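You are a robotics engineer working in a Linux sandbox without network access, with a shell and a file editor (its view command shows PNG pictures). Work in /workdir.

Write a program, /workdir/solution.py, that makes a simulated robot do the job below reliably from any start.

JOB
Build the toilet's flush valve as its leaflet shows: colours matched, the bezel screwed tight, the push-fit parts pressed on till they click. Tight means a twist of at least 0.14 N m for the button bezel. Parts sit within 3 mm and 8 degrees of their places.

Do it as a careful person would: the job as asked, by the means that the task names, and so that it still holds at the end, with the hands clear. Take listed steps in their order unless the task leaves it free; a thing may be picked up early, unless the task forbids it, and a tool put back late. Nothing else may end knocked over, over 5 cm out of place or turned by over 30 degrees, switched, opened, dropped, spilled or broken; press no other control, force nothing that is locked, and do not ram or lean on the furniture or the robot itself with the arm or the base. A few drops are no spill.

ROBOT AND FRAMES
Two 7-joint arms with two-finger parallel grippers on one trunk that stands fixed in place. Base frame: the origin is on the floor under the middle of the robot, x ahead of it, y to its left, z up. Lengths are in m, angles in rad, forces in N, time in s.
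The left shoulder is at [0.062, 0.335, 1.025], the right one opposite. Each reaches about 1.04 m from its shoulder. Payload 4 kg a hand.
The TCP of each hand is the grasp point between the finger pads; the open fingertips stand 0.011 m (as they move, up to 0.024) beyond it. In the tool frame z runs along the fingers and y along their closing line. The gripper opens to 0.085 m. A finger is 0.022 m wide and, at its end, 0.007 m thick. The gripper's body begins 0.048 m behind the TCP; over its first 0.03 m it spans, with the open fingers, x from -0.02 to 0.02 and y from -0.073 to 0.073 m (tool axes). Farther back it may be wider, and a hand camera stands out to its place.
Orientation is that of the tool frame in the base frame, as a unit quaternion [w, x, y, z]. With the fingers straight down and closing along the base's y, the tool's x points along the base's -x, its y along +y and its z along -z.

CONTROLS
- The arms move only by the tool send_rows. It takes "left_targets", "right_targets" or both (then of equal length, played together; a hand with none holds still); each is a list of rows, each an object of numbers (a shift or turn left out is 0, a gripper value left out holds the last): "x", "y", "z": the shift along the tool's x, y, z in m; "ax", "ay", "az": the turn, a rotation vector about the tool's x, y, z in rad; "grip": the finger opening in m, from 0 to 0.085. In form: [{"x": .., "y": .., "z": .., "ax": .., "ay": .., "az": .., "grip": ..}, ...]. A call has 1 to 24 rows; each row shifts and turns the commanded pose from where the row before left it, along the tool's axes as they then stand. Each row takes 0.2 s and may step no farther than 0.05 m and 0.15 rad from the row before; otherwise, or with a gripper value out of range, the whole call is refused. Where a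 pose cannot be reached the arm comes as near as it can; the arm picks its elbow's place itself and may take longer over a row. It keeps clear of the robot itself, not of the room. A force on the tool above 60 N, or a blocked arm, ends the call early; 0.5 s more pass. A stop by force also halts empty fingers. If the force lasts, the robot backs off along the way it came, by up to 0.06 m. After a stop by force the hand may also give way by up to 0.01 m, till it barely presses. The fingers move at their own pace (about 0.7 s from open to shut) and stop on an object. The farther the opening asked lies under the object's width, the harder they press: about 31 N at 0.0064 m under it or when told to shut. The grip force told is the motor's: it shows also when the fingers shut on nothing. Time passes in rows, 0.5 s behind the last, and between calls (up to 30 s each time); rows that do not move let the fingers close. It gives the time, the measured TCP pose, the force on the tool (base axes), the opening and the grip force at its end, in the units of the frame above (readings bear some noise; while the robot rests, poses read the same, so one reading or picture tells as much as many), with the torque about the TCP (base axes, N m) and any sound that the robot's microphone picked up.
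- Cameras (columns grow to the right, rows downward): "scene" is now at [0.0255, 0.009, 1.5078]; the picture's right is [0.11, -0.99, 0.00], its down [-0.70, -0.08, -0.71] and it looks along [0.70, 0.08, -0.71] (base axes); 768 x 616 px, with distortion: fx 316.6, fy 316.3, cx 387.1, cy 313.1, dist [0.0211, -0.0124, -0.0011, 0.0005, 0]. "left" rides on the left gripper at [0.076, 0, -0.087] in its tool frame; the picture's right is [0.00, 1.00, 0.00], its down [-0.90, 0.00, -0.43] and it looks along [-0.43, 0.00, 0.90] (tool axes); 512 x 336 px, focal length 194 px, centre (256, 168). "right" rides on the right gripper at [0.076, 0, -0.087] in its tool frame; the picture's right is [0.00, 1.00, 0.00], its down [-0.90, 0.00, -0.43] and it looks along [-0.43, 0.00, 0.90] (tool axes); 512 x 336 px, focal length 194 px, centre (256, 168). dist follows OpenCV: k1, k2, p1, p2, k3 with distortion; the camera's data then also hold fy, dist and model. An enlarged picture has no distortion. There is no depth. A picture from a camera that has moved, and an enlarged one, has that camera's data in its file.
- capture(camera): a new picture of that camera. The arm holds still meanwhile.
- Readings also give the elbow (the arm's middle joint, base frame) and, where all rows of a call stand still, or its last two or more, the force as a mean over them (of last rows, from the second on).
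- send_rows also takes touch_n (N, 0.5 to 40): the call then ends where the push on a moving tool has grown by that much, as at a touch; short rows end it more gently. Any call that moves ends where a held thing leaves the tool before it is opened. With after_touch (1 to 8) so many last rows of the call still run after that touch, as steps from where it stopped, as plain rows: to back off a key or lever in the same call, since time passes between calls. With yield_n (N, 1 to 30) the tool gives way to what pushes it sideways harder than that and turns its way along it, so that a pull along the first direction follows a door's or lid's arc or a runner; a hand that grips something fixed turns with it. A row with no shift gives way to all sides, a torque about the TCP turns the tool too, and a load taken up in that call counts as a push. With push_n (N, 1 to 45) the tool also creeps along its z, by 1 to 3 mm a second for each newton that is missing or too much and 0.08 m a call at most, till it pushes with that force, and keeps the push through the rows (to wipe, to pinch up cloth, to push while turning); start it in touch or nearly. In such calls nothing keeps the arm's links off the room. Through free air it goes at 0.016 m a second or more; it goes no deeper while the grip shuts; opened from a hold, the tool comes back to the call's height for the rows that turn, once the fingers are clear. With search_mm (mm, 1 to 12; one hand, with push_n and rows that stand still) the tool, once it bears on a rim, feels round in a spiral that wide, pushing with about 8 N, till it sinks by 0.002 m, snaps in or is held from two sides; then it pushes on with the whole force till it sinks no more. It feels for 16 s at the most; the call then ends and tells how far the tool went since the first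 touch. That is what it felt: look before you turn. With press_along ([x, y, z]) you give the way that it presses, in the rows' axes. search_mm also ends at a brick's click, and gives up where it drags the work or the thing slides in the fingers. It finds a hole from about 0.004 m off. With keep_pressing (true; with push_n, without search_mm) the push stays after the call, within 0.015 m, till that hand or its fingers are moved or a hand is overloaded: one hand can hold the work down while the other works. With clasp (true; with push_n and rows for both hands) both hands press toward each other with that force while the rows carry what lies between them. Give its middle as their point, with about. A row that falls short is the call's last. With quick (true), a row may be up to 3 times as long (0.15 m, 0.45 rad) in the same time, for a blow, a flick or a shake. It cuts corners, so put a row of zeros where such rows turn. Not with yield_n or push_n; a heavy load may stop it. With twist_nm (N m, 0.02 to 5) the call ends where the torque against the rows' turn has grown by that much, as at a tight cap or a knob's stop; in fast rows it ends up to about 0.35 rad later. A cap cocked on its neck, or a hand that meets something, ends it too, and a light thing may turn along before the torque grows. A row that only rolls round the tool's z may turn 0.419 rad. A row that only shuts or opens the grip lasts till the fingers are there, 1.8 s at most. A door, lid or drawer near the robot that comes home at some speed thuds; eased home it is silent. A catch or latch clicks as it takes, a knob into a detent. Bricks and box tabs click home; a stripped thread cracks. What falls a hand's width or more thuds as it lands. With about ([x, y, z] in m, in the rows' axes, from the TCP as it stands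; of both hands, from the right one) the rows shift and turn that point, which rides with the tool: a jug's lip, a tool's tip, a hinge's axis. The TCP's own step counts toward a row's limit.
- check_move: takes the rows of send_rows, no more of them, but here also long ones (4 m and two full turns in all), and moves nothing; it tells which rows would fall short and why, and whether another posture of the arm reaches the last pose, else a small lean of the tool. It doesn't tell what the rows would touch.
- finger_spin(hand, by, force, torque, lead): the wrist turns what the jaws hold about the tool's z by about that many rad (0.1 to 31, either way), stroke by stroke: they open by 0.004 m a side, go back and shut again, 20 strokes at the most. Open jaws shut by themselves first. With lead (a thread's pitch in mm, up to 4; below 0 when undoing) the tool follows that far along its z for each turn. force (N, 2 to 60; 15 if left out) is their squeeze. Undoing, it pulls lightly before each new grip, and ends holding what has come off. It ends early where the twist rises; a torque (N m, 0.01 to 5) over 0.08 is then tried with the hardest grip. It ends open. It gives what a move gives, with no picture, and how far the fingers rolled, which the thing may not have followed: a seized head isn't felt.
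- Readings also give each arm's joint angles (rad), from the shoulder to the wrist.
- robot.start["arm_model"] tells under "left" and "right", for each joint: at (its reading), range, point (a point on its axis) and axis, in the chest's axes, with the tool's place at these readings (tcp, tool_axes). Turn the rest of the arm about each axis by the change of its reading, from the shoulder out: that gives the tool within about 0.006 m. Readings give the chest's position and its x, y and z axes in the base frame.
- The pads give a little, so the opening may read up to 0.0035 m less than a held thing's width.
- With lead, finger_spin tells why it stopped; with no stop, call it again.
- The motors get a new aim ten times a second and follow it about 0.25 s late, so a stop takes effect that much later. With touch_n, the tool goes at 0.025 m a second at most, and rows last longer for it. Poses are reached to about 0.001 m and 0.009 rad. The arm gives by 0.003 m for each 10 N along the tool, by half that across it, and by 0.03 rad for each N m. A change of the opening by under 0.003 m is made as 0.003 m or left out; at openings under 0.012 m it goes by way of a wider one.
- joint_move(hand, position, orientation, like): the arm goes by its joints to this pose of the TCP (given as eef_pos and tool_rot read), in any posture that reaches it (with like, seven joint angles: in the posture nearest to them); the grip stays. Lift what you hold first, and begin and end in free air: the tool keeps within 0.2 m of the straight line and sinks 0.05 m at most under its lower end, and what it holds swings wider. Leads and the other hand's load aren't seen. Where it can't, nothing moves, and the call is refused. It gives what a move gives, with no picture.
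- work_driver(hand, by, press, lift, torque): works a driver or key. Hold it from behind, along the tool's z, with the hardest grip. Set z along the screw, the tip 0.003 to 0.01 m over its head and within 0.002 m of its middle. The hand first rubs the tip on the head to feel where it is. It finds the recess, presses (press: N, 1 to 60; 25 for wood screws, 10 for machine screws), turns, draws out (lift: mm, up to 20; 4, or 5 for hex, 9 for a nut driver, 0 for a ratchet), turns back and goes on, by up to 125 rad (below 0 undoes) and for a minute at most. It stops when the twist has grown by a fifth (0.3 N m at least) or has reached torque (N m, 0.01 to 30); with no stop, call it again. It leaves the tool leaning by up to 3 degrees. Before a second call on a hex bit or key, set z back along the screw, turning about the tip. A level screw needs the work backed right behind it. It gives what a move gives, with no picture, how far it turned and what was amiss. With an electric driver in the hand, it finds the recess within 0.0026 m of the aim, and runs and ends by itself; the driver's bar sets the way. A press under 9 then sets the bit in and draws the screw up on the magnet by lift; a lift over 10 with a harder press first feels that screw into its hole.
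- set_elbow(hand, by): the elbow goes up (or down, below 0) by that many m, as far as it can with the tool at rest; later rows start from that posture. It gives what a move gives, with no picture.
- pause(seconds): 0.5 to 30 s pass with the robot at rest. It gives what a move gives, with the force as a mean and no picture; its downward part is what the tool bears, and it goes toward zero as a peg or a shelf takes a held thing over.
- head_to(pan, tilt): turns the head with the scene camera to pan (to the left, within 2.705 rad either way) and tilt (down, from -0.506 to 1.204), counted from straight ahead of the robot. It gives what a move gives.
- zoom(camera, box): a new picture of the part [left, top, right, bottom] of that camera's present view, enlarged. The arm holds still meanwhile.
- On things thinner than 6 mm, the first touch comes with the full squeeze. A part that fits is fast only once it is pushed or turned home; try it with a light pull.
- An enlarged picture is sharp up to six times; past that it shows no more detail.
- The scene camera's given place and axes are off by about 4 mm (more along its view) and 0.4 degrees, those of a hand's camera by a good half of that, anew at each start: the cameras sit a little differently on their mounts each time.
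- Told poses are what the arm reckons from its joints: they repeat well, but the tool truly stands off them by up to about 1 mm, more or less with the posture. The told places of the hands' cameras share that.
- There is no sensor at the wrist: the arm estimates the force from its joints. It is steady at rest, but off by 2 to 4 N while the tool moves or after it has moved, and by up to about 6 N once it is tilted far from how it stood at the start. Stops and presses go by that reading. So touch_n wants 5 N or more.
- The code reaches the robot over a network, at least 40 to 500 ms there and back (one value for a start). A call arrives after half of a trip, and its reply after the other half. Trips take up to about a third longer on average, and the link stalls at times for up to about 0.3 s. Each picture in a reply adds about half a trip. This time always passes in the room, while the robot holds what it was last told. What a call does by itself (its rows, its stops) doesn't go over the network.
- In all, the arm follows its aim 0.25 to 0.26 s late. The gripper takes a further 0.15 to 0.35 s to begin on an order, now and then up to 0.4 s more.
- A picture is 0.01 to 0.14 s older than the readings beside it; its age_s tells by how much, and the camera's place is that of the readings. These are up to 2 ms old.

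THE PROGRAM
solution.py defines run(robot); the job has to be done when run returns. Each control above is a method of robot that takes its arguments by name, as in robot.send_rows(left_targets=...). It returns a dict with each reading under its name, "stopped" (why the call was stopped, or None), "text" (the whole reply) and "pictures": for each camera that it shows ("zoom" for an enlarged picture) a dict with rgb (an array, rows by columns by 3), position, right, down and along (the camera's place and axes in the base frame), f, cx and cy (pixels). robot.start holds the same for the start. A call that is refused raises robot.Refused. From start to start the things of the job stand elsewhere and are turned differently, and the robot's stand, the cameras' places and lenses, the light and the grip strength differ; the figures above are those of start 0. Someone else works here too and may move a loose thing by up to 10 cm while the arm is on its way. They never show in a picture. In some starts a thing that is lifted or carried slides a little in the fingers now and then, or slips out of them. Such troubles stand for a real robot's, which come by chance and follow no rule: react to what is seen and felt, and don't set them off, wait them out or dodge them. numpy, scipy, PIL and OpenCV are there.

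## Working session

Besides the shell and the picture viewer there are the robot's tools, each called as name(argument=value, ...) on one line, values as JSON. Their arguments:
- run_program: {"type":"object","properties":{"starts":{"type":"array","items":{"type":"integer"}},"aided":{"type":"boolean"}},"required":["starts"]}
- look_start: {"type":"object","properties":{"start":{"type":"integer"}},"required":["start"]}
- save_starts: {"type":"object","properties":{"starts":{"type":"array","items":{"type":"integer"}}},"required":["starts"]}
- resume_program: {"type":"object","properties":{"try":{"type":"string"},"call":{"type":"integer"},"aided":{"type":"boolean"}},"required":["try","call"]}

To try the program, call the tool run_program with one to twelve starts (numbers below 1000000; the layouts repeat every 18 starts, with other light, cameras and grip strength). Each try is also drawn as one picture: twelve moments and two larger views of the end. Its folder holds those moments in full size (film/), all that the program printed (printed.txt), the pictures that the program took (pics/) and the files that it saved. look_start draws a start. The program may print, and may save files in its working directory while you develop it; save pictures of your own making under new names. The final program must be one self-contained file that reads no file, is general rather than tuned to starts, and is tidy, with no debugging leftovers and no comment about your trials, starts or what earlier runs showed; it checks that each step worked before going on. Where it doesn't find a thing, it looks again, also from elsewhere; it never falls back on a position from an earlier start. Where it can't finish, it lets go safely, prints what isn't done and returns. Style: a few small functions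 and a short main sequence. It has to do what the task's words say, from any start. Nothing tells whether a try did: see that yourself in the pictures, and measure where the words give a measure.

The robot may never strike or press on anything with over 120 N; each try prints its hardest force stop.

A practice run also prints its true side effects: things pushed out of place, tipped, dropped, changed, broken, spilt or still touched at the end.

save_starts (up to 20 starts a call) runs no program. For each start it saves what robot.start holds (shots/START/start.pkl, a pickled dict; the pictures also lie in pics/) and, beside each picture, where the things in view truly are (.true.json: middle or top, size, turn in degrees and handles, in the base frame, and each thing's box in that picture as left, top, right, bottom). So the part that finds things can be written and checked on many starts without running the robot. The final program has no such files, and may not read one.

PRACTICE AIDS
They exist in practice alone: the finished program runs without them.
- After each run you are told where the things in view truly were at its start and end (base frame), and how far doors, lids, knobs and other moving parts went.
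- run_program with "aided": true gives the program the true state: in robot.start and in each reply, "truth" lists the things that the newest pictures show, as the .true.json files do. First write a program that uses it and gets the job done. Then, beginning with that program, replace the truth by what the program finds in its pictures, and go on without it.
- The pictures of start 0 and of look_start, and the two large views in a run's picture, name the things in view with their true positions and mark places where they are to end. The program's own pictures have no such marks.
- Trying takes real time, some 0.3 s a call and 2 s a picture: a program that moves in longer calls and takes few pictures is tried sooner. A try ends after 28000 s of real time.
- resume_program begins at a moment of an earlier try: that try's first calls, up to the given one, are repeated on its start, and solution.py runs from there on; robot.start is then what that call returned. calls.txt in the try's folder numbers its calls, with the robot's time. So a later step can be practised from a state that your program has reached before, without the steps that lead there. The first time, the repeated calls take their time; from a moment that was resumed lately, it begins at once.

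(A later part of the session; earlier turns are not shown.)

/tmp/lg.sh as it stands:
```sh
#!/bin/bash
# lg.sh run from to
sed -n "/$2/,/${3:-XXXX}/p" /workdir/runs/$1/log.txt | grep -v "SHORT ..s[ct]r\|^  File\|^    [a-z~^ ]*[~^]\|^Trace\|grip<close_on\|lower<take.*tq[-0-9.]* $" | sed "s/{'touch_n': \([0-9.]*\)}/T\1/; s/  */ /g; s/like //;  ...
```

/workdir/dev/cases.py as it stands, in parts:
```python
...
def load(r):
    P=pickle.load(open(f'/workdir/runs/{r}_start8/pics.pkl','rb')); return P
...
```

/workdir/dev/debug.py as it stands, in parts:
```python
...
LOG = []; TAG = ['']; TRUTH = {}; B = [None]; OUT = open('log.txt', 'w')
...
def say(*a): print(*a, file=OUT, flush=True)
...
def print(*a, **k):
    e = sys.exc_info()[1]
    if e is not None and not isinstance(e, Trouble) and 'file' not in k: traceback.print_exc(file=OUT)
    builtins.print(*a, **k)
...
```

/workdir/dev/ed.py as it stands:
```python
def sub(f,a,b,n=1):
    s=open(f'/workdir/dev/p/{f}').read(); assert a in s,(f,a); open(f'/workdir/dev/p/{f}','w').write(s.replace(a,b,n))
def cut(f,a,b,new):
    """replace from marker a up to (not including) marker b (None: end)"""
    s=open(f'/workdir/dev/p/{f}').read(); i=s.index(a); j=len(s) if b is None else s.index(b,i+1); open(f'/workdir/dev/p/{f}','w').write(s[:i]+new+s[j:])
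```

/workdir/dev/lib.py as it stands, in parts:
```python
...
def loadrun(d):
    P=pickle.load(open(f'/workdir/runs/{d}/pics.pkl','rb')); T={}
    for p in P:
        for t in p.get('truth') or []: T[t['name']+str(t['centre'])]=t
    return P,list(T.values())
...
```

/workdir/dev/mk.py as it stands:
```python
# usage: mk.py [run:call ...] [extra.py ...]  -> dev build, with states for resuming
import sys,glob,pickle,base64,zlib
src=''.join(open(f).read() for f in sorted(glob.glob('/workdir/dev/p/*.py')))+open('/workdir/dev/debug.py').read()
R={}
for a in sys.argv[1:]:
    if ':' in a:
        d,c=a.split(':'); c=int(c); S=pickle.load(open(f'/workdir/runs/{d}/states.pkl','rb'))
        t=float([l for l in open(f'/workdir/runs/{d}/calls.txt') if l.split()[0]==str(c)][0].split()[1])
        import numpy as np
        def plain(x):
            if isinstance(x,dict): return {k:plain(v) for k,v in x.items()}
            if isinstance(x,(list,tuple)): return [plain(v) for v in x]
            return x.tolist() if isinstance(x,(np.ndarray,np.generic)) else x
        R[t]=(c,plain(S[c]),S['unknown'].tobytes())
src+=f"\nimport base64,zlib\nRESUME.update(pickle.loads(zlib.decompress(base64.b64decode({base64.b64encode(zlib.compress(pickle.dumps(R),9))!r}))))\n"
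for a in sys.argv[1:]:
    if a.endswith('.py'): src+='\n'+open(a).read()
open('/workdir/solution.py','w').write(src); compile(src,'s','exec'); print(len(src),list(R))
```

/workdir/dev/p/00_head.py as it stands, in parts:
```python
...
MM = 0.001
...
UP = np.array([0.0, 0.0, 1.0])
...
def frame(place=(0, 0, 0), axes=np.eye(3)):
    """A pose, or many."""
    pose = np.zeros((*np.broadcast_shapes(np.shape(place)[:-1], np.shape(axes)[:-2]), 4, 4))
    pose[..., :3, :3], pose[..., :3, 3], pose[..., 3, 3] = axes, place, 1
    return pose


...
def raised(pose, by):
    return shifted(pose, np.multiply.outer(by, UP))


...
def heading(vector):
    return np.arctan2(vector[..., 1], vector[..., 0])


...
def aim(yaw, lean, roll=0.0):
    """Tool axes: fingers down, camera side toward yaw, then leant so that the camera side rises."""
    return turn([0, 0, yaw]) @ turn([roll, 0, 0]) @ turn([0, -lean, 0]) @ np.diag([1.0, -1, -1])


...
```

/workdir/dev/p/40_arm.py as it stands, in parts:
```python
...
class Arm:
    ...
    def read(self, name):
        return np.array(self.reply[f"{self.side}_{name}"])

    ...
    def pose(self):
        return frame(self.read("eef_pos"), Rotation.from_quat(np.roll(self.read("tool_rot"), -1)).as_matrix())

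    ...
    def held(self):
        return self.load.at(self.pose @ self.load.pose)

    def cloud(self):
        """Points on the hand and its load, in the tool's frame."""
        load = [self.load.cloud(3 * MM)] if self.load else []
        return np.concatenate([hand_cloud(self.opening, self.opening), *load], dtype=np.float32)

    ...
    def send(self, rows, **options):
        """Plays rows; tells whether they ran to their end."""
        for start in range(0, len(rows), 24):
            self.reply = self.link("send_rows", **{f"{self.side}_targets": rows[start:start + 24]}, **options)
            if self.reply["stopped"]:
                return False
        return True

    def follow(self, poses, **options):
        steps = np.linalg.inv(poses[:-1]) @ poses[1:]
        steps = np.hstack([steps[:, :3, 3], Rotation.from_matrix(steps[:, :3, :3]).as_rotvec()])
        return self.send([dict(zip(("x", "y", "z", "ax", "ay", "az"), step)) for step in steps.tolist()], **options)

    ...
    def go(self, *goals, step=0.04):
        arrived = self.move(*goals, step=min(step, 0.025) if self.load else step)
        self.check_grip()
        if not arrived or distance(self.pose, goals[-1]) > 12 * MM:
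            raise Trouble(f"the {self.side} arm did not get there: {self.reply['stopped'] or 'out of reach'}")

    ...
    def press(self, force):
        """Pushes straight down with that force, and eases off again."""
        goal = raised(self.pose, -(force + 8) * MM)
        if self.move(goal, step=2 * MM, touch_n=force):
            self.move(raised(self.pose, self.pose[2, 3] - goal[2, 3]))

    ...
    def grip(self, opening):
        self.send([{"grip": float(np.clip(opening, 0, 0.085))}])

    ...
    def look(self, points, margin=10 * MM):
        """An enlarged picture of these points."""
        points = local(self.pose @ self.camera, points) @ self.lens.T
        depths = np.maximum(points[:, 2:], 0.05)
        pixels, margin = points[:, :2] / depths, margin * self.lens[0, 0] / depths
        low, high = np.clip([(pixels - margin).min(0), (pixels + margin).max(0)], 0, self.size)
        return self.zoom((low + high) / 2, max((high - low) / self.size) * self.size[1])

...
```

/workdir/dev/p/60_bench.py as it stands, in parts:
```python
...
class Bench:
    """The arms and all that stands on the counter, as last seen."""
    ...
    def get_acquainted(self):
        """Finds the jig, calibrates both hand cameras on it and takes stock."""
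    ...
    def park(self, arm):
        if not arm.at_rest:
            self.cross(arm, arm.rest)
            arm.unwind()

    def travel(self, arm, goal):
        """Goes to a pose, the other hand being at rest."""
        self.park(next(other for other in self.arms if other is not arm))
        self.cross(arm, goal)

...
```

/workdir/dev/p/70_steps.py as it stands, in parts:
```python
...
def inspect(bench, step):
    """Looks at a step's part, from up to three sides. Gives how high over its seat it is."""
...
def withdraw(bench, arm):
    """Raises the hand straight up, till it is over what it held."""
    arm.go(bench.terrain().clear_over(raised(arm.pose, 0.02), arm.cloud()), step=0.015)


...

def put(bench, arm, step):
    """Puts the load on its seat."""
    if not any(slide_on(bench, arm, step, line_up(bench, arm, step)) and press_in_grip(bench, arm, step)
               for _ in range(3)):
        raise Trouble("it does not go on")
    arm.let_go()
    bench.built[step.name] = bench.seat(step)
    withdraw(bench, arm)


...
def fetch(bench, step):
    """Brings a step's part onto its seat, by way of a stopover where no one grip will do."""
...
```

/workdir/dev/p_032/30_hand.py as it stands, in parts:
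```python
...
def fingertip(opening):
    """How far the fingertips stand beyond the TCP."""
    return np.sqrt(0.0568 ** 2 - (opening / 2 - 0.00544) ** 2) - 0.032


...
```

View /tmp/a.png

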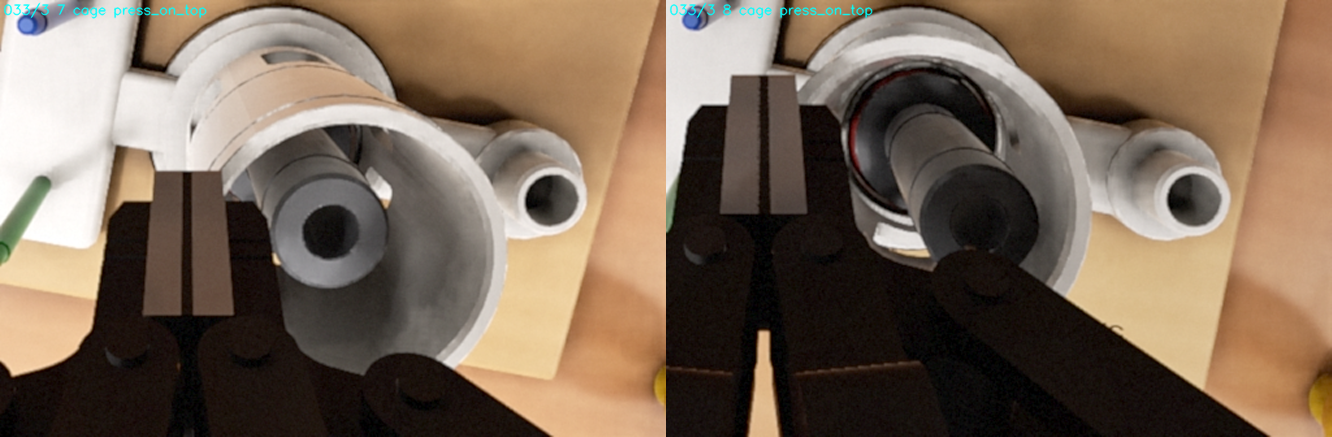

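```bash
cd /workdir; cat > dev/exp3.py <<'EOF'

def press_in_grip(bench, arm, step):
    for f in 14, 18, 22, 26, 30, 34:
        if bench.link.clicks < 1:
            arm.press(f); say('   xy', arm.pose[:2, 3].round(4), arm.read('grasp_force'))
    arm.look(arm.held.cloud())
    return True
def _run(robot):
    bench = Bench(robot); bench.get_acquainted(); fetch(bench, bench.todo[0]); inspect(bench, bench.todo[0])
EOF
python dev/mk.py 032_start3:214 dev/exp3.py
```

```text
128731 [356.8]
```

resume_program(try="032_start3", call=214)

```text
start 3: the program ran to its end; ended at 426 s after 43 calls; force stops 0; side effects: none; picture: runs/034_start3/film.png
truly, at the start (base frame, m): flush valve outlet middle [0.65, -0.058, 0.876], turned -87.0 degrees; seal washer middle [0.553, 0.17, 0.843], turned -90.0 degrees; lift piston middle [0.637, 0.218, 0.873], turned 93.0 degrees; blue float middle [0.64, -0.374, 0.854], turned -19.0 degrees; blue push rod middle [0.632, -0.42, 0.852], turned 150.0 degrees; green float middle [0.609, -0.3, 0.847], turned -90.0 degrees; green push rod middle [0.526, -0.326, 0.852], turned 154.0 degrees; valve cage middle [0.654, 0.341, 0.882], turned -90.0 degrees; valve head middle [0.552, 0.34, 0.849], turned -90.0 degrees; button bezel middle [0.552, 0.255, 0.841], turned -90.0 degrees; overflow tube middle [0.631, 0.152, 0.879], turned -178.0 degrees; overflow funnel middle [0.59, -0.231, 0.846], turned 173.0 degrees; float stop middle [0.658, -0.243, 0.834], turned -137.0 degrees; float stop middle [0.545, -0.388, 0.838], turned 22.0 degrees; large flush button middle [0.614, -0.494, 0.842], turned 31.0 degrees; small flush button middle [0.701, -0.464, 0.842], turned 86.0 degrees
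truly, at the end (base frame, m): flush valve outlet middle [0.651, -0.058, 0.876], turned -87.0 degrees; seal washer middle [0.651, -0.057, 0.86], turned -100.0 degrees; lift piston middle [0.651, -0.058, 0.904], turned 16.0 degrees; blue float middle [0.64, -0.374, 0.854], turned -19.0 degrees; blue push rod middle [0.632, -0.42, 0.852], turned 150.0 degrees; green float middle [0.609, -0.3, 0.847], turned -90.0 degrees; green push rod middle [0.526, -0.326, 0.852], turned 154.0 degrees; valve cage middle [0.651, -0.058, 0.908], turned -167.0 degrees; valve head middle [0.552, 0.34, 0.849], turned -90.0 degrees; button bezel middle [0.552, 0.255, 0.841], turned -90.0 degrees; overflow tube middle [0.631, 0.152, 0.879], turned -178.0 degrees; overflow funnel middle [0.59, -0.231, 0.846], turned 173.0 degrees; float stop middle [0.658, -0.243, 0.834], turned -137.0 degrees; float stop middle [0.545, -0.388, 0.838], turned 22.0 degrees; large flush button middle [0.614, -0.494, 0.842], turned 31.0 degrees; small flush button middle [0.701, -0.464, 0.842], turned 86.0 degrees
MB 213 cpu 11 pics 8 last
```

```bash
cd /workdir; /tmp/lg.sh 034_start3 "slide_on seated" XXXX 190 | tail -22
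```

```text
 slide_on seated z106.1 aim[0.04 0.45 0. ] mouth 6.5
 [245] t410 lower<slide_on T10 z107.2 w58.0 f[-0.9 0.3 7.3] 
 in: True off [-0.5 -0. 1.1]
 [246] t412 press<press_in_grip T14 z107.4 w58.0 f[-1.3 0.1 5.1] TOUCH row 9
 xy [ 0.6481 -0.0578] 34.0
 [247] t415 press<press_in_grip T18 z107.5 w58.0 f[-0.4 1. 4. ] TOUCH row 10
 xy [ 0.6481 -0.0579] 34.2
 [248] t418 press<press_in_grip T22 z105.7 w58.0 f[ 0.2 -0.8 2.9] heard: snap | TOUCH row 12
 xy [ 0.6478 -0.0577] 34.6
 pic6 see_jig jig 0.65 moved [0.7 0.1 0. ] 
 pic7 see_seated cage 0.68 moved [-0.6 -0.4 0.4] 
 rise 0.4
```

```bash
cd /workdir; cat > dev/exp3.py <<'EOF'

def press_in_grip(bench, arm, step):
    arm.grip(0.056)
    for f in 14, 22, 22, 26, 26, 30, 34:
        if bench.link.clicks < 1:
            arm.press(f); say('   xy', arm.pose[:2, 3].round(4), arm.read('grasp_force'))
    arm.look(arm.held.cloud())
    return True
def _run(robot):
    bench = Bench(robot); bench.get_acquainted(); fetch(bench, bench.todo[0]); inspect(bench, bench.todo[0])
EOF
python dev/mk.py 032_start3:214 dev/exp3.py
```

```text
128755 [356.8]
```

resume_program(try="032_start3", call=214)

```text
start 3: the program ran to its end; ended at 426 s after 43 calls; force stops 0; side effects: none; picture: runs/035_start3/film.png
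truly, at the start (base frame, m): flush valve outlet middle [0.65, -0.058, 0.876], turned -87.0 degrees; seal washer middle [0.553, 0.17, 0.843], turned -90.0 degrees; lift piston middle [0.637, 0.218, 0.873], turned 93.0 degrees; blue float middle [0.64, -0.374, 0.854], turned -19.0 degrees; blue push rod middle [0.632, -0.42, 0.852], turned 150.0 degrees; green float middle [0.609, -0.3, 0.847], turned -90.0 degrees; green push rod middle [0.526, -0.326, 0.852], turned 154.0 degrees; valve cage middle [0.654, 0.341, 0.882], turned -90.0 degrees; valve head middle [0.552, 0.34, 0.849], turned -90.0 degrees; button bezel middle [0.552, 0.255, 0.841], turned -90.0 degrees; overflow tube middle [0.631, 0.152, 0.879], turned -178.0 degrees; overflow funnel middle [0.59, -0.231, 0.846], turned 173.0 degrees; float stop middle [0.658, -0.243, 0.834], turned -137.0 degrees; float stop middle [0.545, -0.388, 0.838], turned 22.0 degrees; large flush button middle [0.614, -0.494, 0.842], turned 31.0 degrees; small flush button middle [0.701, -0.464, 0.842], turned 86.0 degrees
truly, at the end (base frame, m): flush valve outlet middle [0.651, -0.058, 0.876], turned -87.0 degrees; seal washer middle [0.651, -0.057, 0.86], turned -100.0 degrees; lift piston middle [0.651, -0.057, 0.904], turned 16.0 degrees; blue float middle [0.64, -0.374, 0.854], turned -19.0 degrees; blue push rod middle [0.632, -0.42, 0.852], turned 150.0 degrees; green float middle [0.609, -0.3, 0.847], turned -90.0 degrees; green push rod middle [0.526, -0.326, 0.852], turned 154.0 degrees; valve cage middle [0.651, -0.058, 0.908], turned -175.0 degrees; valve head middle [0.552, 0.34, 0.849], turned -90.0 degrees; button bezel middle [0.552, 0.255, 0.841], turned -90.0 degrees; overflow tube middle [0.631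, 0.152, 0.879], turned -178.0 degrees; overflow funnel middle [0.59, -0.231, 0.846], turned 173.0 degrees; float stop middle [0.658, -0.243, 0.834], turned -137.0 degrees; float stop middle [0.545, -0.388, 0.838], turned 22.0 degrees; large flush button middle [0.614, -0.494, 0.842], turned 31.0 degrees; small flush button middle [0.701, -0.464, 0.842], turned 86.0 degrees
MB 215 cpu 11 pics 8 last
```

```bash
cd /workdir; /tmp/lg.sh 035_start3 "slide_on seated" XXXX 190 | tail -22; grep -o "grasp_force[^,;]*" runs/03[02]*/calls.txt | head -3; head -c 600 runs/035_start3/calls.txt
```

```text
 slide_on seated z105.9 aim[ 0.05 0.45 -0. ] mouth 6.5
 [245] t410 lower<slide_on T10 z107.6 w57.5 f[-1.2 0.2 6.4] 
 in: True off [-0.1 -0.3 1.6]
 [247] t414 press<press_in_grip T14 z107.5 w57.5 f[ 0. -0.1 3.2] TOUCH row 7
 xy [ 0.6494 -0.058 ] 20.5
 [248] t417 press<press_in_grip T22 z99.9 w57.5 f[-1.4 -0.4 5. ] heard: snap | TOUCH row 15
 xy [ 0.6486 -0.0575] 20.5
 pic6 see_jig jig 0.65 moved [ 0.1 -0.1 0. ] 
 pic7 see_seated cage 0.68 moved [-0.5 -0.3 0.3] 
 rise 0.3
1 1.1 s pause
2 1.1 s capture
3 2.2 s pause
4 2.2 s capture
5 3.4 s send_rows
6 4.3 s send_rows
7 9.7 s send_rows
8 10.6 s send_rows
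9 15.6 s joint_move
10 21.0 s send_rows
11 22.1 s send_rows
12 22.9 s send_rows
13 25.6 s send_rows
14 26.6 s pause
15 26.7 s zoom
16 28.1 s send_rows
17 29.1 s pause
18 29.1 s zoom
19 30.7 s send_rows
20 31.7 s pause
21 31.8 s zoom
22 34.0 s send_rows
23 35.1 s pause
24 35.1 s zoom
25 37.0 s send_rows
26 38.0 s pause
27 38.0 s zoom
28 39.4 s send_rows
29 40.5 s pause
30 40.5 s zoom
31 42.8 s send_rows
32 43.9 s pause
33 43.9 s zoom
34 45.5 s send_rows
35 46.5 s 
```

```bash
cd /workdir; /tmp/lg.sh 032_start3 "== bezel" "== ABSENT blue rod" 150 | grep -v "look_over\|plan" | awk 'NR>6' | cut -c1-150 | tail -42; for r in runs/03[02]*; do echo $r $(grep -c "heard: pop" $r/log.txt) $(grep "turn .*offset" $r/log.txt | tail -3 | sed 's/ f\[.*//; s/  */ /g' | tr '\n' ';'); done
```

```text
 pic327 see_seated tube 0.05 moved [-0.2 -0.1 9. ] err[ 23.5 -290.8 35.1] tilt 0.6/0
 TROUBLE 1351 ['see_seated', 'inspect', 'inspect'] it does not show on its seat
 pic328 see_jig jig 0.50 moved [-0.1 0.9 0. ] err[0.5 0.1 0.1] tilt 0.0/0 yaw -87.7/-87.0
 pic329 see_seated tube 0.06 moved [ 0. -0.2 5.9] err[ 23.8 -290. 32. ] tilt 0.5/0
 TROUBLE 1356 ['see_seated', 'inspect', 'inspect'] it does not show on its seat
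 TROUBLE 1356 ['inspect', 'inspect', 'do'] it is not on the jig
== tube call 1356 cpu 461
 pic332 see_load tube 0.69 moved [-0.2 0.5 -0. ] err[-0.4 0.1 -1.1] tilt 0.4/0
 pic332 see_jig jig 0.53 moved [-0.5 -0.6 -0. ] err[ 0. -0.4 0.1] tilt 0.0/0 yaw -87.8/-87.0
 pic333 see_load tube 0.76 moved [ 0. -0.2 0.1] err[-0.3 -0.3 -0.3] tilt 0.5/0
 pic333 line_up jig 0.43 moved [0.1 0.2 0. ] err[ 0.1 -0.2 0.1] tilt 0.0/0 yaw -87.8/-87.0
 slide_on seated z89.5 aim[ 1.78 0.45 -0. ] mouth 16
 [1383] t2384 lower<slide_on T10 z90.4 w28.3 f[ 0.4 -0.3 4.4] 
 in: True off [-0. -0.8 0.9]
 [1384] t2386 press<put T14 z89.3 w28.3 f[ 1. 1.3 -0.8] heard: snap | TOUCH row 7
 pic334 see_jig jig 0.51 moved [-0.3 -0.9 -0. ] err[-0.2 -1.1 0.1] tilt 0.0/0 yaw -87.8/-87.0
 pic335 see_seated tube 0.55 moved [0. 0.4 0.3] err[-0.1 -0.7 -0.6] tilt 0.3/0
 rise 0.3
== ABSENT funnel
 pic336 see_jig jig 0.50 moved [-0.1 0.5 0. ] err[-0.4 -0.6 0.1] tilt 0.0/0 yaw -88.0/-87.0
 pic337 see_seated funnel 0.07 moved [-0.1 0.2 2.9] err[ 63.3 92.6 117.5] tilt 0.2/0
 TROUBLE 1396 ['see_seated', 'inspect', 'inspect'] it does not show on its seat
 pic338 see_jig jig 0.45 moved [0.6 0.1 0. ] err[ 0.2 -0.5 0.1] tilt 0.0/0 yaw -87.9/-87.0
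 pic339 see_seated funnel 0.10 moved [0.2 0.3 0.3] err[ 64.3 92.8 115. ] tilt 0.1/0
 TROUBLE 1401 ['see_seated', 'inspect', 'inspect'] it does not show on its seat
 pic340 see_jig jig 0.53 moved [-0.3 1. 0. ] err[-0. 0.5 0.1] tilt 0.0/0 yaw -87.6/-87.0
 pic341 see_seated funnel 0.07 moved [-0.2 -0.2 0. ] err[ 64.1 93.4 114.7] tilt 0.2/0
 TROUBLE 1406 ['see_seated', 'inspect', 'inspect'] it does not show on its seat
 TROUBLE 1406 ['inspect', 'inspect', 'do'] it is not on the jig
== funnel call 1406 cpu 476
 unwind right [-1.6 -0.5 -0.5 1.9 -0.7 1.5 1.2] [-0.3 -0.4 0.2 1.9 -0.1 1.2 0.5] [ 0.334 -0.419 1.168]
 pic344 see_load funnel 0.41 moved [-0.1 -0.2 0.4] err[ 1. -1.3 0.1] tilt 0.1/0
 pic344 see_jig jig 0.54 moved [ 0.7 -1.5 0. ] err[ 0.6 -1. 0.1] tilt 0.0/0 yaw -88.1/-87.0
 pic345 see_load funnel 0.43 moved [-0.1 -0.1 -0.3] err[ 0.5 -1.5 -0.4] tilt 0.3/0
 pic345 line_up tube 0.59 moved [ 0.1 -0.1 0. ] err[ 0.4 -1. -0.9] tilt 0.0/0
 slide_on seated z163.2 aim[ 2.13 -0.59 -0. ] mouth 10
 [1432] t2473 lower<slide_on T10 z162.7 w41.6 f[ 1.3 -1. 3.6] 
 in: True off [ 0.4 -0.5 -0.5]
 [1433] t2475 press<put T14 z161.5 w41.6 f[ 1.3 -0.5 -0.5] heard: snap | TOUCH row 8
 pic346 see_jig jig 0.36 moved [-0.8 0.5 0. ] err[-0.2 -0.5 0.1] tilt 0.0/0 yaw -88.0/-87.0
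 pic347 see_seated funnel 0.72 moved [-0. -0.1 -0.1] err[-0.3 -0.6 1.6] tilt 0.1/0
 rise -0.1
runs/030_start1 0
runs/030_start14 0
runs/030_start3 2 turn 11 offset 4.6 true [-164.0, -83.0, -87.0]; turn 10 offset 1.7 true [-173.0, -86.0, -87.0]; turn 7 offset -3.7 true [-179.0, -92.0, -87.0];
runs/030_start8 2 turn 11 offset 5.6 true [-130.0, -81.0, -87.0]; turn 11 offset 5.4 true [-141.0, -81.0, -87.0]; turn 11 offset -2.4 true [-152.0, -89.0, -87.0];
runs/032_start0 1 turn 11 offset 4.6 true [-48.0, 33.0, 28.0]; turn 10 offset 1.7 true [-58.0, 30.0, 28.0]; turn 7 offset -4.6 true [-65.0, 23.0, 28.0];
runs/032_start1 1 turn 8 offset 0.1 true [-67.0, 99.0, 100.0]; turn 5 offset -2.0 true [-72.0, 97.0, 100.0]; turn 4 offset -5.7 true [-76.0, 93.0, 100.0];
runs/032_start14 0 turn 11 offset 3.9 true [-93.0, 132.0, 127.0]; turn 9 offset 1.5 true [-102.0, 129.0, 127.0]; turn 7 offset -4.2 true [-109.0, 123.0, 127.0];
runs/032_start3 1 turn 8 offset 3.9 true [-176.0, -83.0, -87.0]; turn 9 offset -0.5 true [175.0, -88.0, -87.0]; turn 5 offset -5.4 true [170.0, -93.0, -88.0];
runs/032_start6 0 turn 11 offset 3.1 true [-58.0, 19.0, 16.0]; turn 8 offset -0.6 true [-66.0, 16.0, 16.0]; turn 5 offset -2.9 true [-71.0, 13.0, 16.0];
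```

```bash
cd /workdir; for r in 030_start3 030_start8 032_start0 032_start1 032_start3; do echo "# $r"; sed -n '/== bezel/,/== .*blue rod/p' runs/$r/log.txt | grep -B2 -A7 "heard: pop" | grep "turn\|heard\|rise\|see_seated\|press<" | sed "s/{'touch_n': \([0-9.]*\)}/T\1/; s/  */ /g; s/like //; s/; the commanded.*//" | cut -c1-140 | head -12; done
```

```text
# 030_start3
 turn 90 free offset 6.4 true [12.0, -81.0, -87.0] f[2. 0. 5.]
 [304] t526 stroke<screw z167.7 w58.0 f[0.8 0.1 6.8] tq0.19 heard: pop
 SHORT ['stroke', 'screw'] right [650.3 -59.5 973.1] 2.88 [-2.129 -1.103 -1.517 1.026 -1.108 1.552 -0.253] heard: pop
 turn 90 free offset 6.4 true [-78.0, -82.0, -87.0] f[1. 0. 7.]
 [307] t529 grip<screw z167.5 w69.5 f[ 0.6 -1.2 0.6] tq0.17 heard: snap
 turn 90 free offset 6.4 true [-168.0, -82.0, -87.0] f[ 3. -0. 4.]
# 030_start8
 turn 11 offset 5.4 true [-141.0, -81.0, -87.0] f[-0. 0. 5.]
 [425] t668 stroke<screw z172.1 w57.3 f[-0.8 0.5 5.1] tq0.04 heard: pop
 SHORT ['stroke', 'screw'] left [632.5 126.2 971.7] 2.37 [ 0.129 0.705 -0.333 1.033 0.115 1.318 0.735] heard: pop
 turn 11 offset -2.4 true [-152.0, -89.0, -87.0] f[-1. 1. 5.]
 [428] t670 grip<screw z172.0 w69.6 f[0. 0.1 0.5] tq-0.05 heard: snap
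 rise 0.5
# 032_start0
 rise 6.0
 [462] t907 stroke<screw z166.2 w57.6 f[-0.3 -1.3 4.6] tq-0.19 heard: pop
 turn 90 free offset 6.1 true [-144.0, 34.0, 28.0] f[-1. -1. 5.]
 [465] t910 grip<screw z164.0 w69.6 f[-1.2 -1.6 1.2] tq-0.17 heard: snap
 turn 90 free offset 6.1 true [126.0, 34.0, 28.0] f[-1. 1. 5.]
 turn 90 free offset 6.1 true [36.0, 34.0, 28.0] f[-2. 3. 6.]
 turn 90 free offset 6.1 true [-54.0, 34.0, 28.0] f[-0. 1. 5.]
 turn 90 free offset 6.1 true [-144.0, 34.0, 28.0] f[-2. 2. 5.]
 turn 90 free offset 6.1 true [126.0, 34.0, 28.0] f[-1. 4. 2.]
# 032_start1
 turn 90 free offset 5.5 true [-154.0, 105.0, 100.0] f[-2. 1. 1.]
 turn 90 free offset 5.5 true [116.0, 105.0, 100.0] f[-0. 1. 3.]
 [391] t672 stroke<screw z167.2 w57.6 f[-1.5 1.1 1.1] tq-0.02 heard: pop
 turn 90 free offset 5.5 true [26.0, 104.0, 100.0] f[-2. 1. 1.]
 [394] t675 grip<screw z167.2 w69.6 f[-0.5 -0.3 -3. ] tq-0.02 heard: snap
 turn 90 free offset 5.5 true [-63.0, 105.0, 100.0] f[0. 0. 2.]
 turn 90 free offset 5.5 true [-153.0, 104.0, 100.0] f[ 0. -2. 4.]
 turn 90 free offset 5.5 true [117.0, 104.0, 100.0] f[-0. 0. 2.]
 turn 90 free offset 5.5 true [27.0, 104.0, 100.0] f[-0. -0. 2.]
 turn 90 free offset 5.5 true [-62.0, 104.0, 100.0] f[ 0. -1. 2.]
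# 032_start3
 [380] t661 stroke<screw z168.2 w56.7 f[ 3.4 -3.3 4.7] tq0.13 heard: pop
 turn 90 free offset 6.8 true [92.0, -81.0, -87.0] f[ 4. -4. 5.]
 [383] t664 grip<screw z167.9 w68.9 f[ 1.2 -0.6 -0.9] tq0.11 heard: snap
 turn 90 free offset 6.8 true [3.0, -81.0, -87.0] f[ 5. -1. 3.]
 turn 90 free offset 6.8 true [-87.0, -81.0, -87.0] f[ 4. -0. 3.]
 turn 90 free offset 6.8 true [-177.0, -81.0, -87.0] f[ 2. -2. 3.]
 turn 90 free offset 6.8 true [94.0, -81.0, -87.0] f[ 4. -3. 3.]
 turn 90 free offset 6.8 true [4.0, -81.0, -87.0] f[ 2. -2. 4.]
```

```bash
cd /workdir; cat > /tmp/t10.py <<'EOF'
exec(open('/workdir/dev/lib.py').read())
for d in sys.argv[1:]:
    P,_=loadrun(d); print(d)
    for i,p in enumerate([p for p in P if p['kind'][0]=='watch_head'][:7]):
        T={t['name']:t for t in p['truth']}; j=np.array(T['flush valve outlet']['centre'])
        print(round(p['time']),'jig',(j*1e3).round(1),T['flush valve outlet']['tilt'],*[f"{n[:9]} {((np.array(T[n]['centre'])-j)*1e3).round(1)} {T[n]['tilt']}" for n in ('valve cage','valve head','button bezel') if n in T])
EOF
python /tmp/t10.py 032_start0 032_start1 032_start3 030_start3; python - <<'EOF'
import pickle
P=pickle.load(open('/workdir/runs/032_start3/pics.pkl','rb')); print([p for p in P if p['kind'][0]=='watch_head'][0]['truth'][:3])
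EOF
```

```text
032_start0
908 jig [667. 155. 876.] 0 valve cag [ 0.  0. 32.] 0 valve hea [ 0.  0. 91.] 0 button be [  0.   0. 109.] 1
924 jig [667. 155. 876.] 0 valve cag [ 0.  0. 32.] 0 valve hea [ 0.  0. 91.] 0 button be [  0.   0. 108.] 0
938 jig [667. 155. 876.] 0 valve cag [ 0.  0. 32.] 0 valve hea [ 0.  0. 91.] 0 button be [  0.   0. 108.] 0
954 jig [667. 155. 876.] 0 valve cag [ 0.  0. 32.] 0 valve hea [ 0.  0. 91.] 0 button be [  0.   0. 107.] 0
969 jig [667. 155. 876.] 0 valve cag [ 0.  0. 32.] 0 valve hea [ 0.  0. 91.] 0 button be [  0.   0. 107.] 0
983 jig [667. 155. 876.] 0 valve cag [ 0.  0. 32.] 0 valve hea [ 0.  0. 91.] 0 button be [  0.   0. 106.] 0
998 jig [667. 155. 876.] 0 valve cag [ 0.  0. 32.] 0 valve hea [ 0.  0. 91.] 0 button be [  0.   0. 106.] 0
032_start1
646 jig [603. -16. 876.] 0 valve cag [ 0.  0. 32.] 0 valve hea [ 0.  0. 91.] 0 button be [  0.   0. 109.] 0
660 jig [603. -16. 876.] 0 valve cag [ 0.  0. 32.] 0 valve hea [ 0.  0. 91.] 0 button be [  0.   0. 108.] 0
673 jig [603. -16. 876.] 0 valve cag [ 0.  0. 32.] 0 valve hea [ 0. -1. 91.] 0 button be [  0.  -1. 108.] 0
687 jig [603. -16. 876.] 0 valve cag [ 0.  0. 32.] 0 valve hea [ 0. -1. 91.] 0 button be [  0.  -1. 107.] 0
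701 jig [603. -16. 876.] 0 valve cag [ 0.  0. 32.] 0 valve hea [ 0. -1. 91.] 0 button be [  0.  -1. 107.] 0
714 jig [603. -16. 876.] 0 valve cag [ 0.  0. 32.] 0 valve hea [ 0. -1. 91.] 0 button be [  0.  -1. 106.] 0
728 jig [603. -16. 876.] 0 valve cag [ 0.  0. 32.] 0 valve hea [ 0. -1. 91.] 0 button be [  0.  -1. 106.] 0
032_start3
662 jig [651. -58. 876.] 0 valve cag [ 0.  0. 32.] 0 valve hea [-1.  0. 91.] 0 button be [ -1.   0. 109.] 0
676 jig [651. -58. 876.] 0 valve cag [ 0.  0. 32.] 0 valve hea [-1.  0. 91.] 0 button be [ -1.   0. 108.] 0
690 jig [651. -58. 876.] 0 valve cag [ 0.  0. 32.] 0 valve hea [-1.  0. 91.] 0 button be [ -1.   0. 108.] 0
703 jig [651. -58. 876.] 0 valve cag [ 0.  0. 32.] 0 valve hea [-1.  0. 91.] 0 button be [ -1.   0. 107.] 0
717 jig [651. -58. 876.] 0 valve cag [ 0.  0. 32.] 0 valve hea [-1.  0. 91.] 0 button be [ -1.   0. 107.] 0
731 jig [651. -58. 876.] 0 valve cag [ 0.  0. 32.] 0 valve hea [-1.  0. 91.] 0 button be [ -1.   0. 106.] 0
745 jig [651. -58. 876.] 0 valve cag [ 0.  0. 32.] 0 valve hea [-1.  0. 91.] 0 button be [ -1.   0. 106.] 0
030_start3
500 jig [651. -58. 876.] 0 valve cag [-1.  0. 32.] 0 valve hea [-1.  0. 91.] 0 button be [ -1.   0. 109.] 0
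513 jig [651. -58. 876.] 0 valve cag [ 0.  0. 32.] 0 valve hea [ 0.  0. 91.] 0 button be [  0.   0. 108.] 0
527 jig [651. -58. 876.] 0 valve cag [ 0.  0. 32.] 0 valve hea [ 0.  0. 91.] 0 button be [  0.   0. 108.] 0
542 jig [651. -58. 876.] 0 valve cag [ 0.  0. 32.] 0 valve hea [-1.  0. 91.] 0 button be [ -1.   0. 107.] 0
555 jig [650. -58. 877.] 0 valve cag [ 0.  0. 31.] 0 valve hea [ 0.  0. 90.] 0 button be [  0.   0. 106.] 0
568 jig [651. -58. 876.] 0 valve cag [-1.  0. 32.] 0 valve hea [-1.  0. 91.] 0 button be [ -1.   0. 106.] 0
582 jig [650. -58. 876.] 0 valve cag [ 0.  0. 32.] 0 valve hea [ 0.  0. 91.] 0 button be [  0.   0. 106.] 0
[{'name': 'flush valve outlet', 'centre': [0.651, -0.058, 0.876], 'size': [0.23, 0.14, 0.097], 'yaw': -87.0, 'tilt': 0, 'foot_top_z': [0.828, 0.925]}, {'name': 'seal washer', 'centre': [0.651, -0.057, 0.86], 'size': [0.042, 0.042, 0.005], 'yaw': -101.0, 'tilt': 0, 'foot_top_z': [0.858, 0.863]}, {'name': 'lift piston', 'centre': [0.65, -0.058, 0.904], 'size': [0.041, 0.041, 0.082], 'yaw': 2.0, 'tilt': 0, 'foot_top_z': [0.863, 0.945]}]
```

```bash
cd /workdir; cat > /tmp/e4.py <<'EOF'
exec(open('/workdir/dev/ed.py').read())
cut('70_steps.py','def press_in_grip(','def put(','''def press_in_grip(bench, arm, step):
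    """Presses a push fit ever harder, till it clicks or slides through the fingers. Tells whether to let go."""
    lowest = arm.pose[2, 3] - np.ptp(arm.held.cloud()[:, 2]) / 4
    for force in np.arange(14, step.click, 7):
        if bench.link.clicks < 1 and arm.pose[2, 3] > lowest:
            arm.press(force)
    if step.wobbly and bench.link.clicks < 1:
        withdraw(bench, arm)
        return False
    return True


''')
EOF
python /tmp/e4.py; grep "== " runs/032_start1/log.txt | head -12
cat > dev/exp3.py <<'EOF'

def tr(arm):
    arm.look(B[0].built['head'].cloud()); T={t['name']:t for t in LOG[-1]['truth']}; j=np.array(T['flush valve outlet']['centre'])
    say('      jig',(j*1e3).round(1),T['flush valve outlet']['tilt'],*[f"{n[:10]} {((np.array(T[n]['centre'])-j)*1e3).round(1)} {T[n]['tilt']}" for n in ('valve cage','valve head') if n in T])
def _run(robot):
    bench = Bench(robot); bench.get_acquainted()
    arm = bench.arms[0]; bench.park(bench.arms[1])
    for depth in 40, 16:
        top = bench.built['head'].pose[:3, 3] + UP * 34 * MM
        out = heading(top - arm.shoulder)
        axes = aim(out, 0.3)
        goal = frame(top - UP * depth * MM - axes @ [0, 0, fingertip(0.057) - 5 * MM], axes)
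        bench.travel(arm, raised(goal, 0.06)); arm.grip(0.075); arm.go(goal, step=0.01); arm.grip(0.049); say('depth', depth, arm.read('ft_force'), arm.opening); tr(arm)
        for k in range(8):
            arm.send([{'y': 0.0005}, {}, {}]); say('  y', (k + 1) / 2, arm.read('ft_force').round(1), arm.read('wrist_torque').round(2)); tr(arm)
        arm.send([{'y': -0.004}]); say('back'); arm.grip(0.075); tr(arm); arm.go(raised(goal, 0.06))
EOF
python dev/mk.py 032_start1:$(grep "== bezel" runs/032_start1/log.txt | head -1 | awk '{print $4}') dev/exp3.py
```

```text
== ABSENT washer
== washer call 120 cpu 62
== ABSENT piston
== piston call 167 cpu 74
== ABSENT cage
== cage call 215 cpu 86
== ABSENT head
== head call 277 cpu 102
== ABSENT bezel
== bezel call 336 cpu 116
== blue rod call 546 cpu 130
== green rod call 579 cpu 138
124674 [570.2]
```

resume_program(try="032_start1", call=336, aided=true)

```text
start 1: the program ran to its end; ended at 633 s after 74 calls; force stops 0; side effects: none; picture: runs/036_start1/film.png
truly, at the start (base frame, m): flush valve outlet middle [0.603, -0.017, 0.876], turned 100.0 degrees; seal washer middle [0.571, 0.212, 0.843], turned -93.0 degrees; lift piston middle [0.652, 0.269, 0.873], turned 178.0 degrees; blue float middle [0.669, -0.31, 0.854], turned -90.0 degrees; blue push rod middle [0.674, -0.453, 0.852], turned -166.0 degrees; green float middle [0.681, -0.185, 0.843], turned 37.0 degrees; green push rod middle [0.523, -0.268, 0.852], turned -109.0 degrees; valve cage middle [0.691, 0.386, 0.882], turned 146.0 degrees; valve head middle [0.567, 0.395, 0.849], turned 62.0 degrees; button bezel middle [0.576, 0.297, 0.841], turned -93.0 degrees; overflow tube middle [0.673, 0.206, 0.879], turned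 -93.0 degrees; overflow funnel middle [0.674, -0.248, 0.85], turned -90.0 degrees; float stop middle [0.561, -0.201, 0.834], turned 82.0 degrees; float stop middle [0.592, -0.288, 0.838], turned -67.0 degrees; large flush button middle [0.531, -0.386, 0.842], turned 30.0 degrees; small flush button middle [0.631, -0.353, 0.842], turned -50.0 degrees
truly, at the end (base frame, m): flush valve outlet middle [0.603, -0.017, 0.876], turned 100.0 degrees; lift piston middle [0.604, -0.017, 0.904], turned 117.0 degrees; blue float middle [0.669, -0.31, 0.854], turned -90.0 degrees; blue push rod middle [0.674, -0.453, 0.852], turned -166.0 degrees; green float middle [0.681, -0.185, 0.843], turned 37.0 degrees; green push rod middle [0.523, -0.268, 0.852], turned -109.0 degrees; valve cage middle [0.603, -0.017, 0.908], turned 95.0 degrees; valve head middle [0.603, -0.017, 0.967], turned 105.0 degrees; button bezel middle [0.576, 0.297, 0.841], turned -93.0 degrees; overflow tube middle [0.673, 0.206, 0.879], turned -93.0 degrees; overflow funnel middle [0.674, -0.248, 0.85], turned -90.0 degrees; float stop middle [0.561, -0.201, 0.834], turned 82.0 degrees; float stop middle [0.592, -0.288, 0.838], turned -67.0 degrees; large flush button middle [0.531, -0.386, 0.842], turned 30.0 degrees; small flush button middle [0.631, -0.353, 0.842], turned -50.0 degrees; reading glasses middle [0.81, 0.05, 0.849], turned -78.0 degrees
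MB 212 cpu 1 pics 20 last
```

```bash
cd /workdir; sed 's/  */ /g' runs/036_start1/log.txt | cut -c1-150 | tail -50
```

```text
depth 40 [0.2 1. 0. ] 0.0576
 jig [603. -16. 876.] 0 valve cage [ 0. 0. 32.] 0 valve head [ 0. 0. 91.] 0
 y 0.5 [ 0.2 1.1 -0.1] [ 0.03 -0.29 0.32]
 jig [603. -16. 876.] 0 valve cage [ 0. 0. 32.] 0 valve head [ 0. 0. 91.] 0
 y 1.0 [-0.4 2.5 0. ] [-0.01 -0.3 0.27]
 jig [603. -16. 876.] 0 valve cage [ 0. 0. 32.] 0 valve head [ 0. 0. 91.] 0
 y 1.5 [-0.4 2.5 0.2] [-0.01 -0.3 0.28]
 jig [603. -16. 876.] 0 valve cage [ 0. 0. 32.] 0 valve head [ 0. 0. 91.] 0
 y 2.0 [0.7 3.6 0.2] [-0.01 -0.29 0.24]
 jig [603. -16. 876.] 0 valve cage [ 0. 0. 32.] 0 valve head [ 0. -1. 91.] 0
 y 2.5 [0.8 3.5 0.1] [ 0.01 -0.29 0.21]
 jig [603. -16. 876.] 0 valve cage [ 0. 0. 32.] 0 valve head [ 0. -1. 91.] 0
 y 3.0 [0.7 3.2 0.1] [-0.03 -0.26 0.22]
 jig [603. -16. 876.] 0 valve cage [ 0. -1. 32.] 0 valve head [ 0. -1. 91.] 0
 y 3.5 [0.1 5. 0.3] [-0.15 -0.25 0.22]
 jig [603. -17. 876.] 0 valve cage [ 0. 0. 32.] 0 valve head [ 0. 0. 91.] 0
 y 4.0 [1.7 4.4 0.1] [-0.03 -0.28 0.18]
 jig [603. -17. 877.] 0 valve cage [ 0. 0. 31.] 0 valve head [ 0. 0. 90.] 0
back
 jig [603. -17. 876.] 0 valve cage [ 0. 0. 32.] 0 valve head [ 0. 0. 91.] 0
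depth 16 [0. 1.6 1.8] 0.0573
 jig [603. -16. 876.] 0 valve cage [ 0. 0. 32.] 0 valve head [ 0. 0. 91.] 0
 y 0.5 [-0.1 1.6 1.7] [-0.03 -0.43 0.02]
 jig [603. -16. 876.] 0 valve cage [ 0. 0. 32.] 0 valve head [ 0. 0. 91.] 0
 y 1.0 [-0.6 2.9 1.8] [-0.06 -0.4 0. ]
 jig [603. -16. 876.] 0 valve cage [ 0. 0. 32.] 0 valve head [ 0. 0. 91.] 0
 y 1.5 [-0.5 3. 2.1] [-0.08 -0.39 -0.01]
 jig [603. -16. 876.] 0 valve cage [ 0. 0. 32.] 0 valve head [ 0. 0. 91.] 0
 y 2.0 [0.8 3.6 1.9] [-0.04 -0.36 -0.02]
 jig [603. -16. 876.] 0 valve cage [ 0. 0. 32.] 0 valve head [ 0. -1. 91.] 0
 y 2.5 [0.8 3.9 1.7] [-0.09 -0.37 -0.01]
 jig [603. -16. 876.] 0 valve cage [ 0. 0. 32.] 0 valve head [ 0. -1. 91.] 0
 y 3.0 [0.5 3.6 1.7] [-0.05 -0.4 0. ]
 jig [603. -16. 876.] 0 valve cage [ 0. -1. 32.] 0 valve head [ 0. -1. 91.] 0
 y 3.5 [0.2 5.2 2.3] [-0.09 -0.34 -0.03]
 jig [603. -16. 877.] 0 valve cage [ 0. -1. 31.] 0 valve head [ 0. -1. 90.] 0
 y 4.0 [1.4 5. 1.9] [-0.13 -0.34 -0.02]
 jig [603. -17. 877.] 0 valve cage [ 0. 0. 31.] 0 valve head [ 0. 0. 90.] 0
back
 jig [603. -17. 876.] 0 valve cage [ 0. 0. 32.] 0 valve head [ 0. 0. 91.] 0
```

```bash
cd /workdir; cat > dev/exp3.py <<'EOF'

def tr(arm):
    arm.look(B[0].built['head'].cloud()); T={t['name']:t for t in LOG[-1]['truth']}; j=np.array(T['flush valve outlet']['centre'])
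    return ' '.join(map(str,['jig',(j*1e3).round(1),T['flush valve outlet']['tilt'],*[f"{n[6:10]} {((np.array(T[n]['centre'])-j)*1e3).round(1)} {T[n]['tilt']} {T[n]['yaw']}" for n in ('valve cage','valve head') if n in T]]))
def _run(robot):
    bench = Bench(robot); bench.get_acquainted()
    arm = bench.arms[0]; bench.park(bench.arms[1])
    for depth in 40, 16:
        top = bench.built['head'].pose[:3, 3] + UP * 34 * MM
        out = heading(top - arm.shoulder)
        axes = aim(out, 0.3)
        goal = frame(top - UP * depth * MM - axes @ [0, 0, fingertip(0.057) - 5 * MM], axes)
        bench.travel(arm, raised(goal, 0.06)); arm.grip(0.075); arm.go(goal, step=0.01); arm.grip(0.049); say('depth', depth, arm.read('ft_force'), arm.opening, tr(arm))
        arm.follow(np.array([goal, raised(goal, -3 * MM)]))
        for k in range(6):
            arm.send([{'ax': 0.01}, {}, {}], about=[0, 0, 0.015]); say('  ax', (k + 1) / 100, arm.read('ft_force').round(1), arm.read('wrist_torque').round(2), tr(arm))
        arm.send([{'ax': -0.06}], about=[0, 0, 0.015]); say('back')
        for k in range(6):
            arm.follow(np.array([goal, raised(goal, 2 * MM)])); say('  up', 2 * k - 1, arm.read('ft_force').round(1), tr(arm))
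        arm.follow(np.array([goal, raised(goal, -9 * MM)]))
        arm.grip(0.075); tr(arm); arm.go(raised(goal, 0.06))
EOF
python dev/mk.py 032_start1:336 dev/exp3.py
```

```text
125031 [570.2]
```

resume_program(try="032_start1", call=336, aided=true)

```text
start 1: the program ran to its end; ended at 650 s after 102 calls; force stops 0; side effects: none; picture: runs/037_start1/film.png
truly, at the start (base frame, m): flush valve outlet middle [0.603, -0.017, 0.876], turned 100.0 degrees; seal washer middle [0.571, 0.212, 0.843], turned -93.0 degrees; lift piston middle [0.652, 0.269, 0.873], turned 178.0 degrees; blue float middle [0.669, -0.31, 0.854], turned -90.0 degrees; blue push rod middle [0.674, -0.453, 0.852], turned -166.0 degrees; green float middle [0.681, -0.185, 0.843], turned 37.0 degrees; green push rod middle [0.523, -0.268, 0.852], turned -109.0 degrees; valve cage middle [0.691, 0.386, 0.882], turned 146.0 degrees; valve head middle [0.567, 0.395, 0.849], turned 62.0 degrees; button bezel middle [0.576, 0.297, 0.841], turned -93.0 degrees; overflow tube middle [0.673, 0.206, 0.879], turned -93.0 degrees; overflow funnel middle [0.674, -0.248, 0.85], turned -90.0 degrees; float stop middle [0.561, -0.201, 0.834], turned 82.0 degrees; float stop middle [0.592, -0.288, 0.838], turned -67.0 degrees; large flush button middle [0.531, -0.386, 0.842], turned 30.0 degrees; small flush button middle [0.631, -0.353, 0.842], turned -50.0 degrees
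truly, at the end (base frame, m): flush valve outlet middle [0.601, -0.018, 0.876], turned 99.0 degrees; lift piston middle [0.602, -0.018, 0.904], turned 116.0 degrees; blue float middle [0.669, -0.31, 0.854], turned -90.0 degrees; blue push rod middle [0.674, -0.453, 0.852], turned -166.0 degrees; green float middle [0.681, -0.185, 0.843], turned 37.0 degrees; green push rod middle [0.523, -0.268, 0.852], turned -109.0 degrees; valve cage middle [0.601, -0.018, 0.908], turned 94.0 degrees; valve head middle [0.601, -0.018, 0.967], turned 104.0 degrees; button bezel middle [0.576, 0.297, 0.841], turned -93.0 degrees; overflow tube middle [0.673, 0.206, 0.879], turned -93.0 degrees; overflow funnel middle [0.674, -0.248, 0.85], turned -90.0 degrees; float stop middle [0.561, -0.201, 0.834], turned 82.0 degrees; float stop middle [0.592, -0.288, 0.838], turned -67.0 degrees; large flush button middle [0.531, -0.386, 0.842], turned 30.0 degrees; small flush button middle [0.631, -0.353, 0.842], turned -50.0 degrees; reading glasses middle [0.81, 0.05, 0.849], turned -78.0 degrees
MB 213 cpu 1 pics 28 last
```

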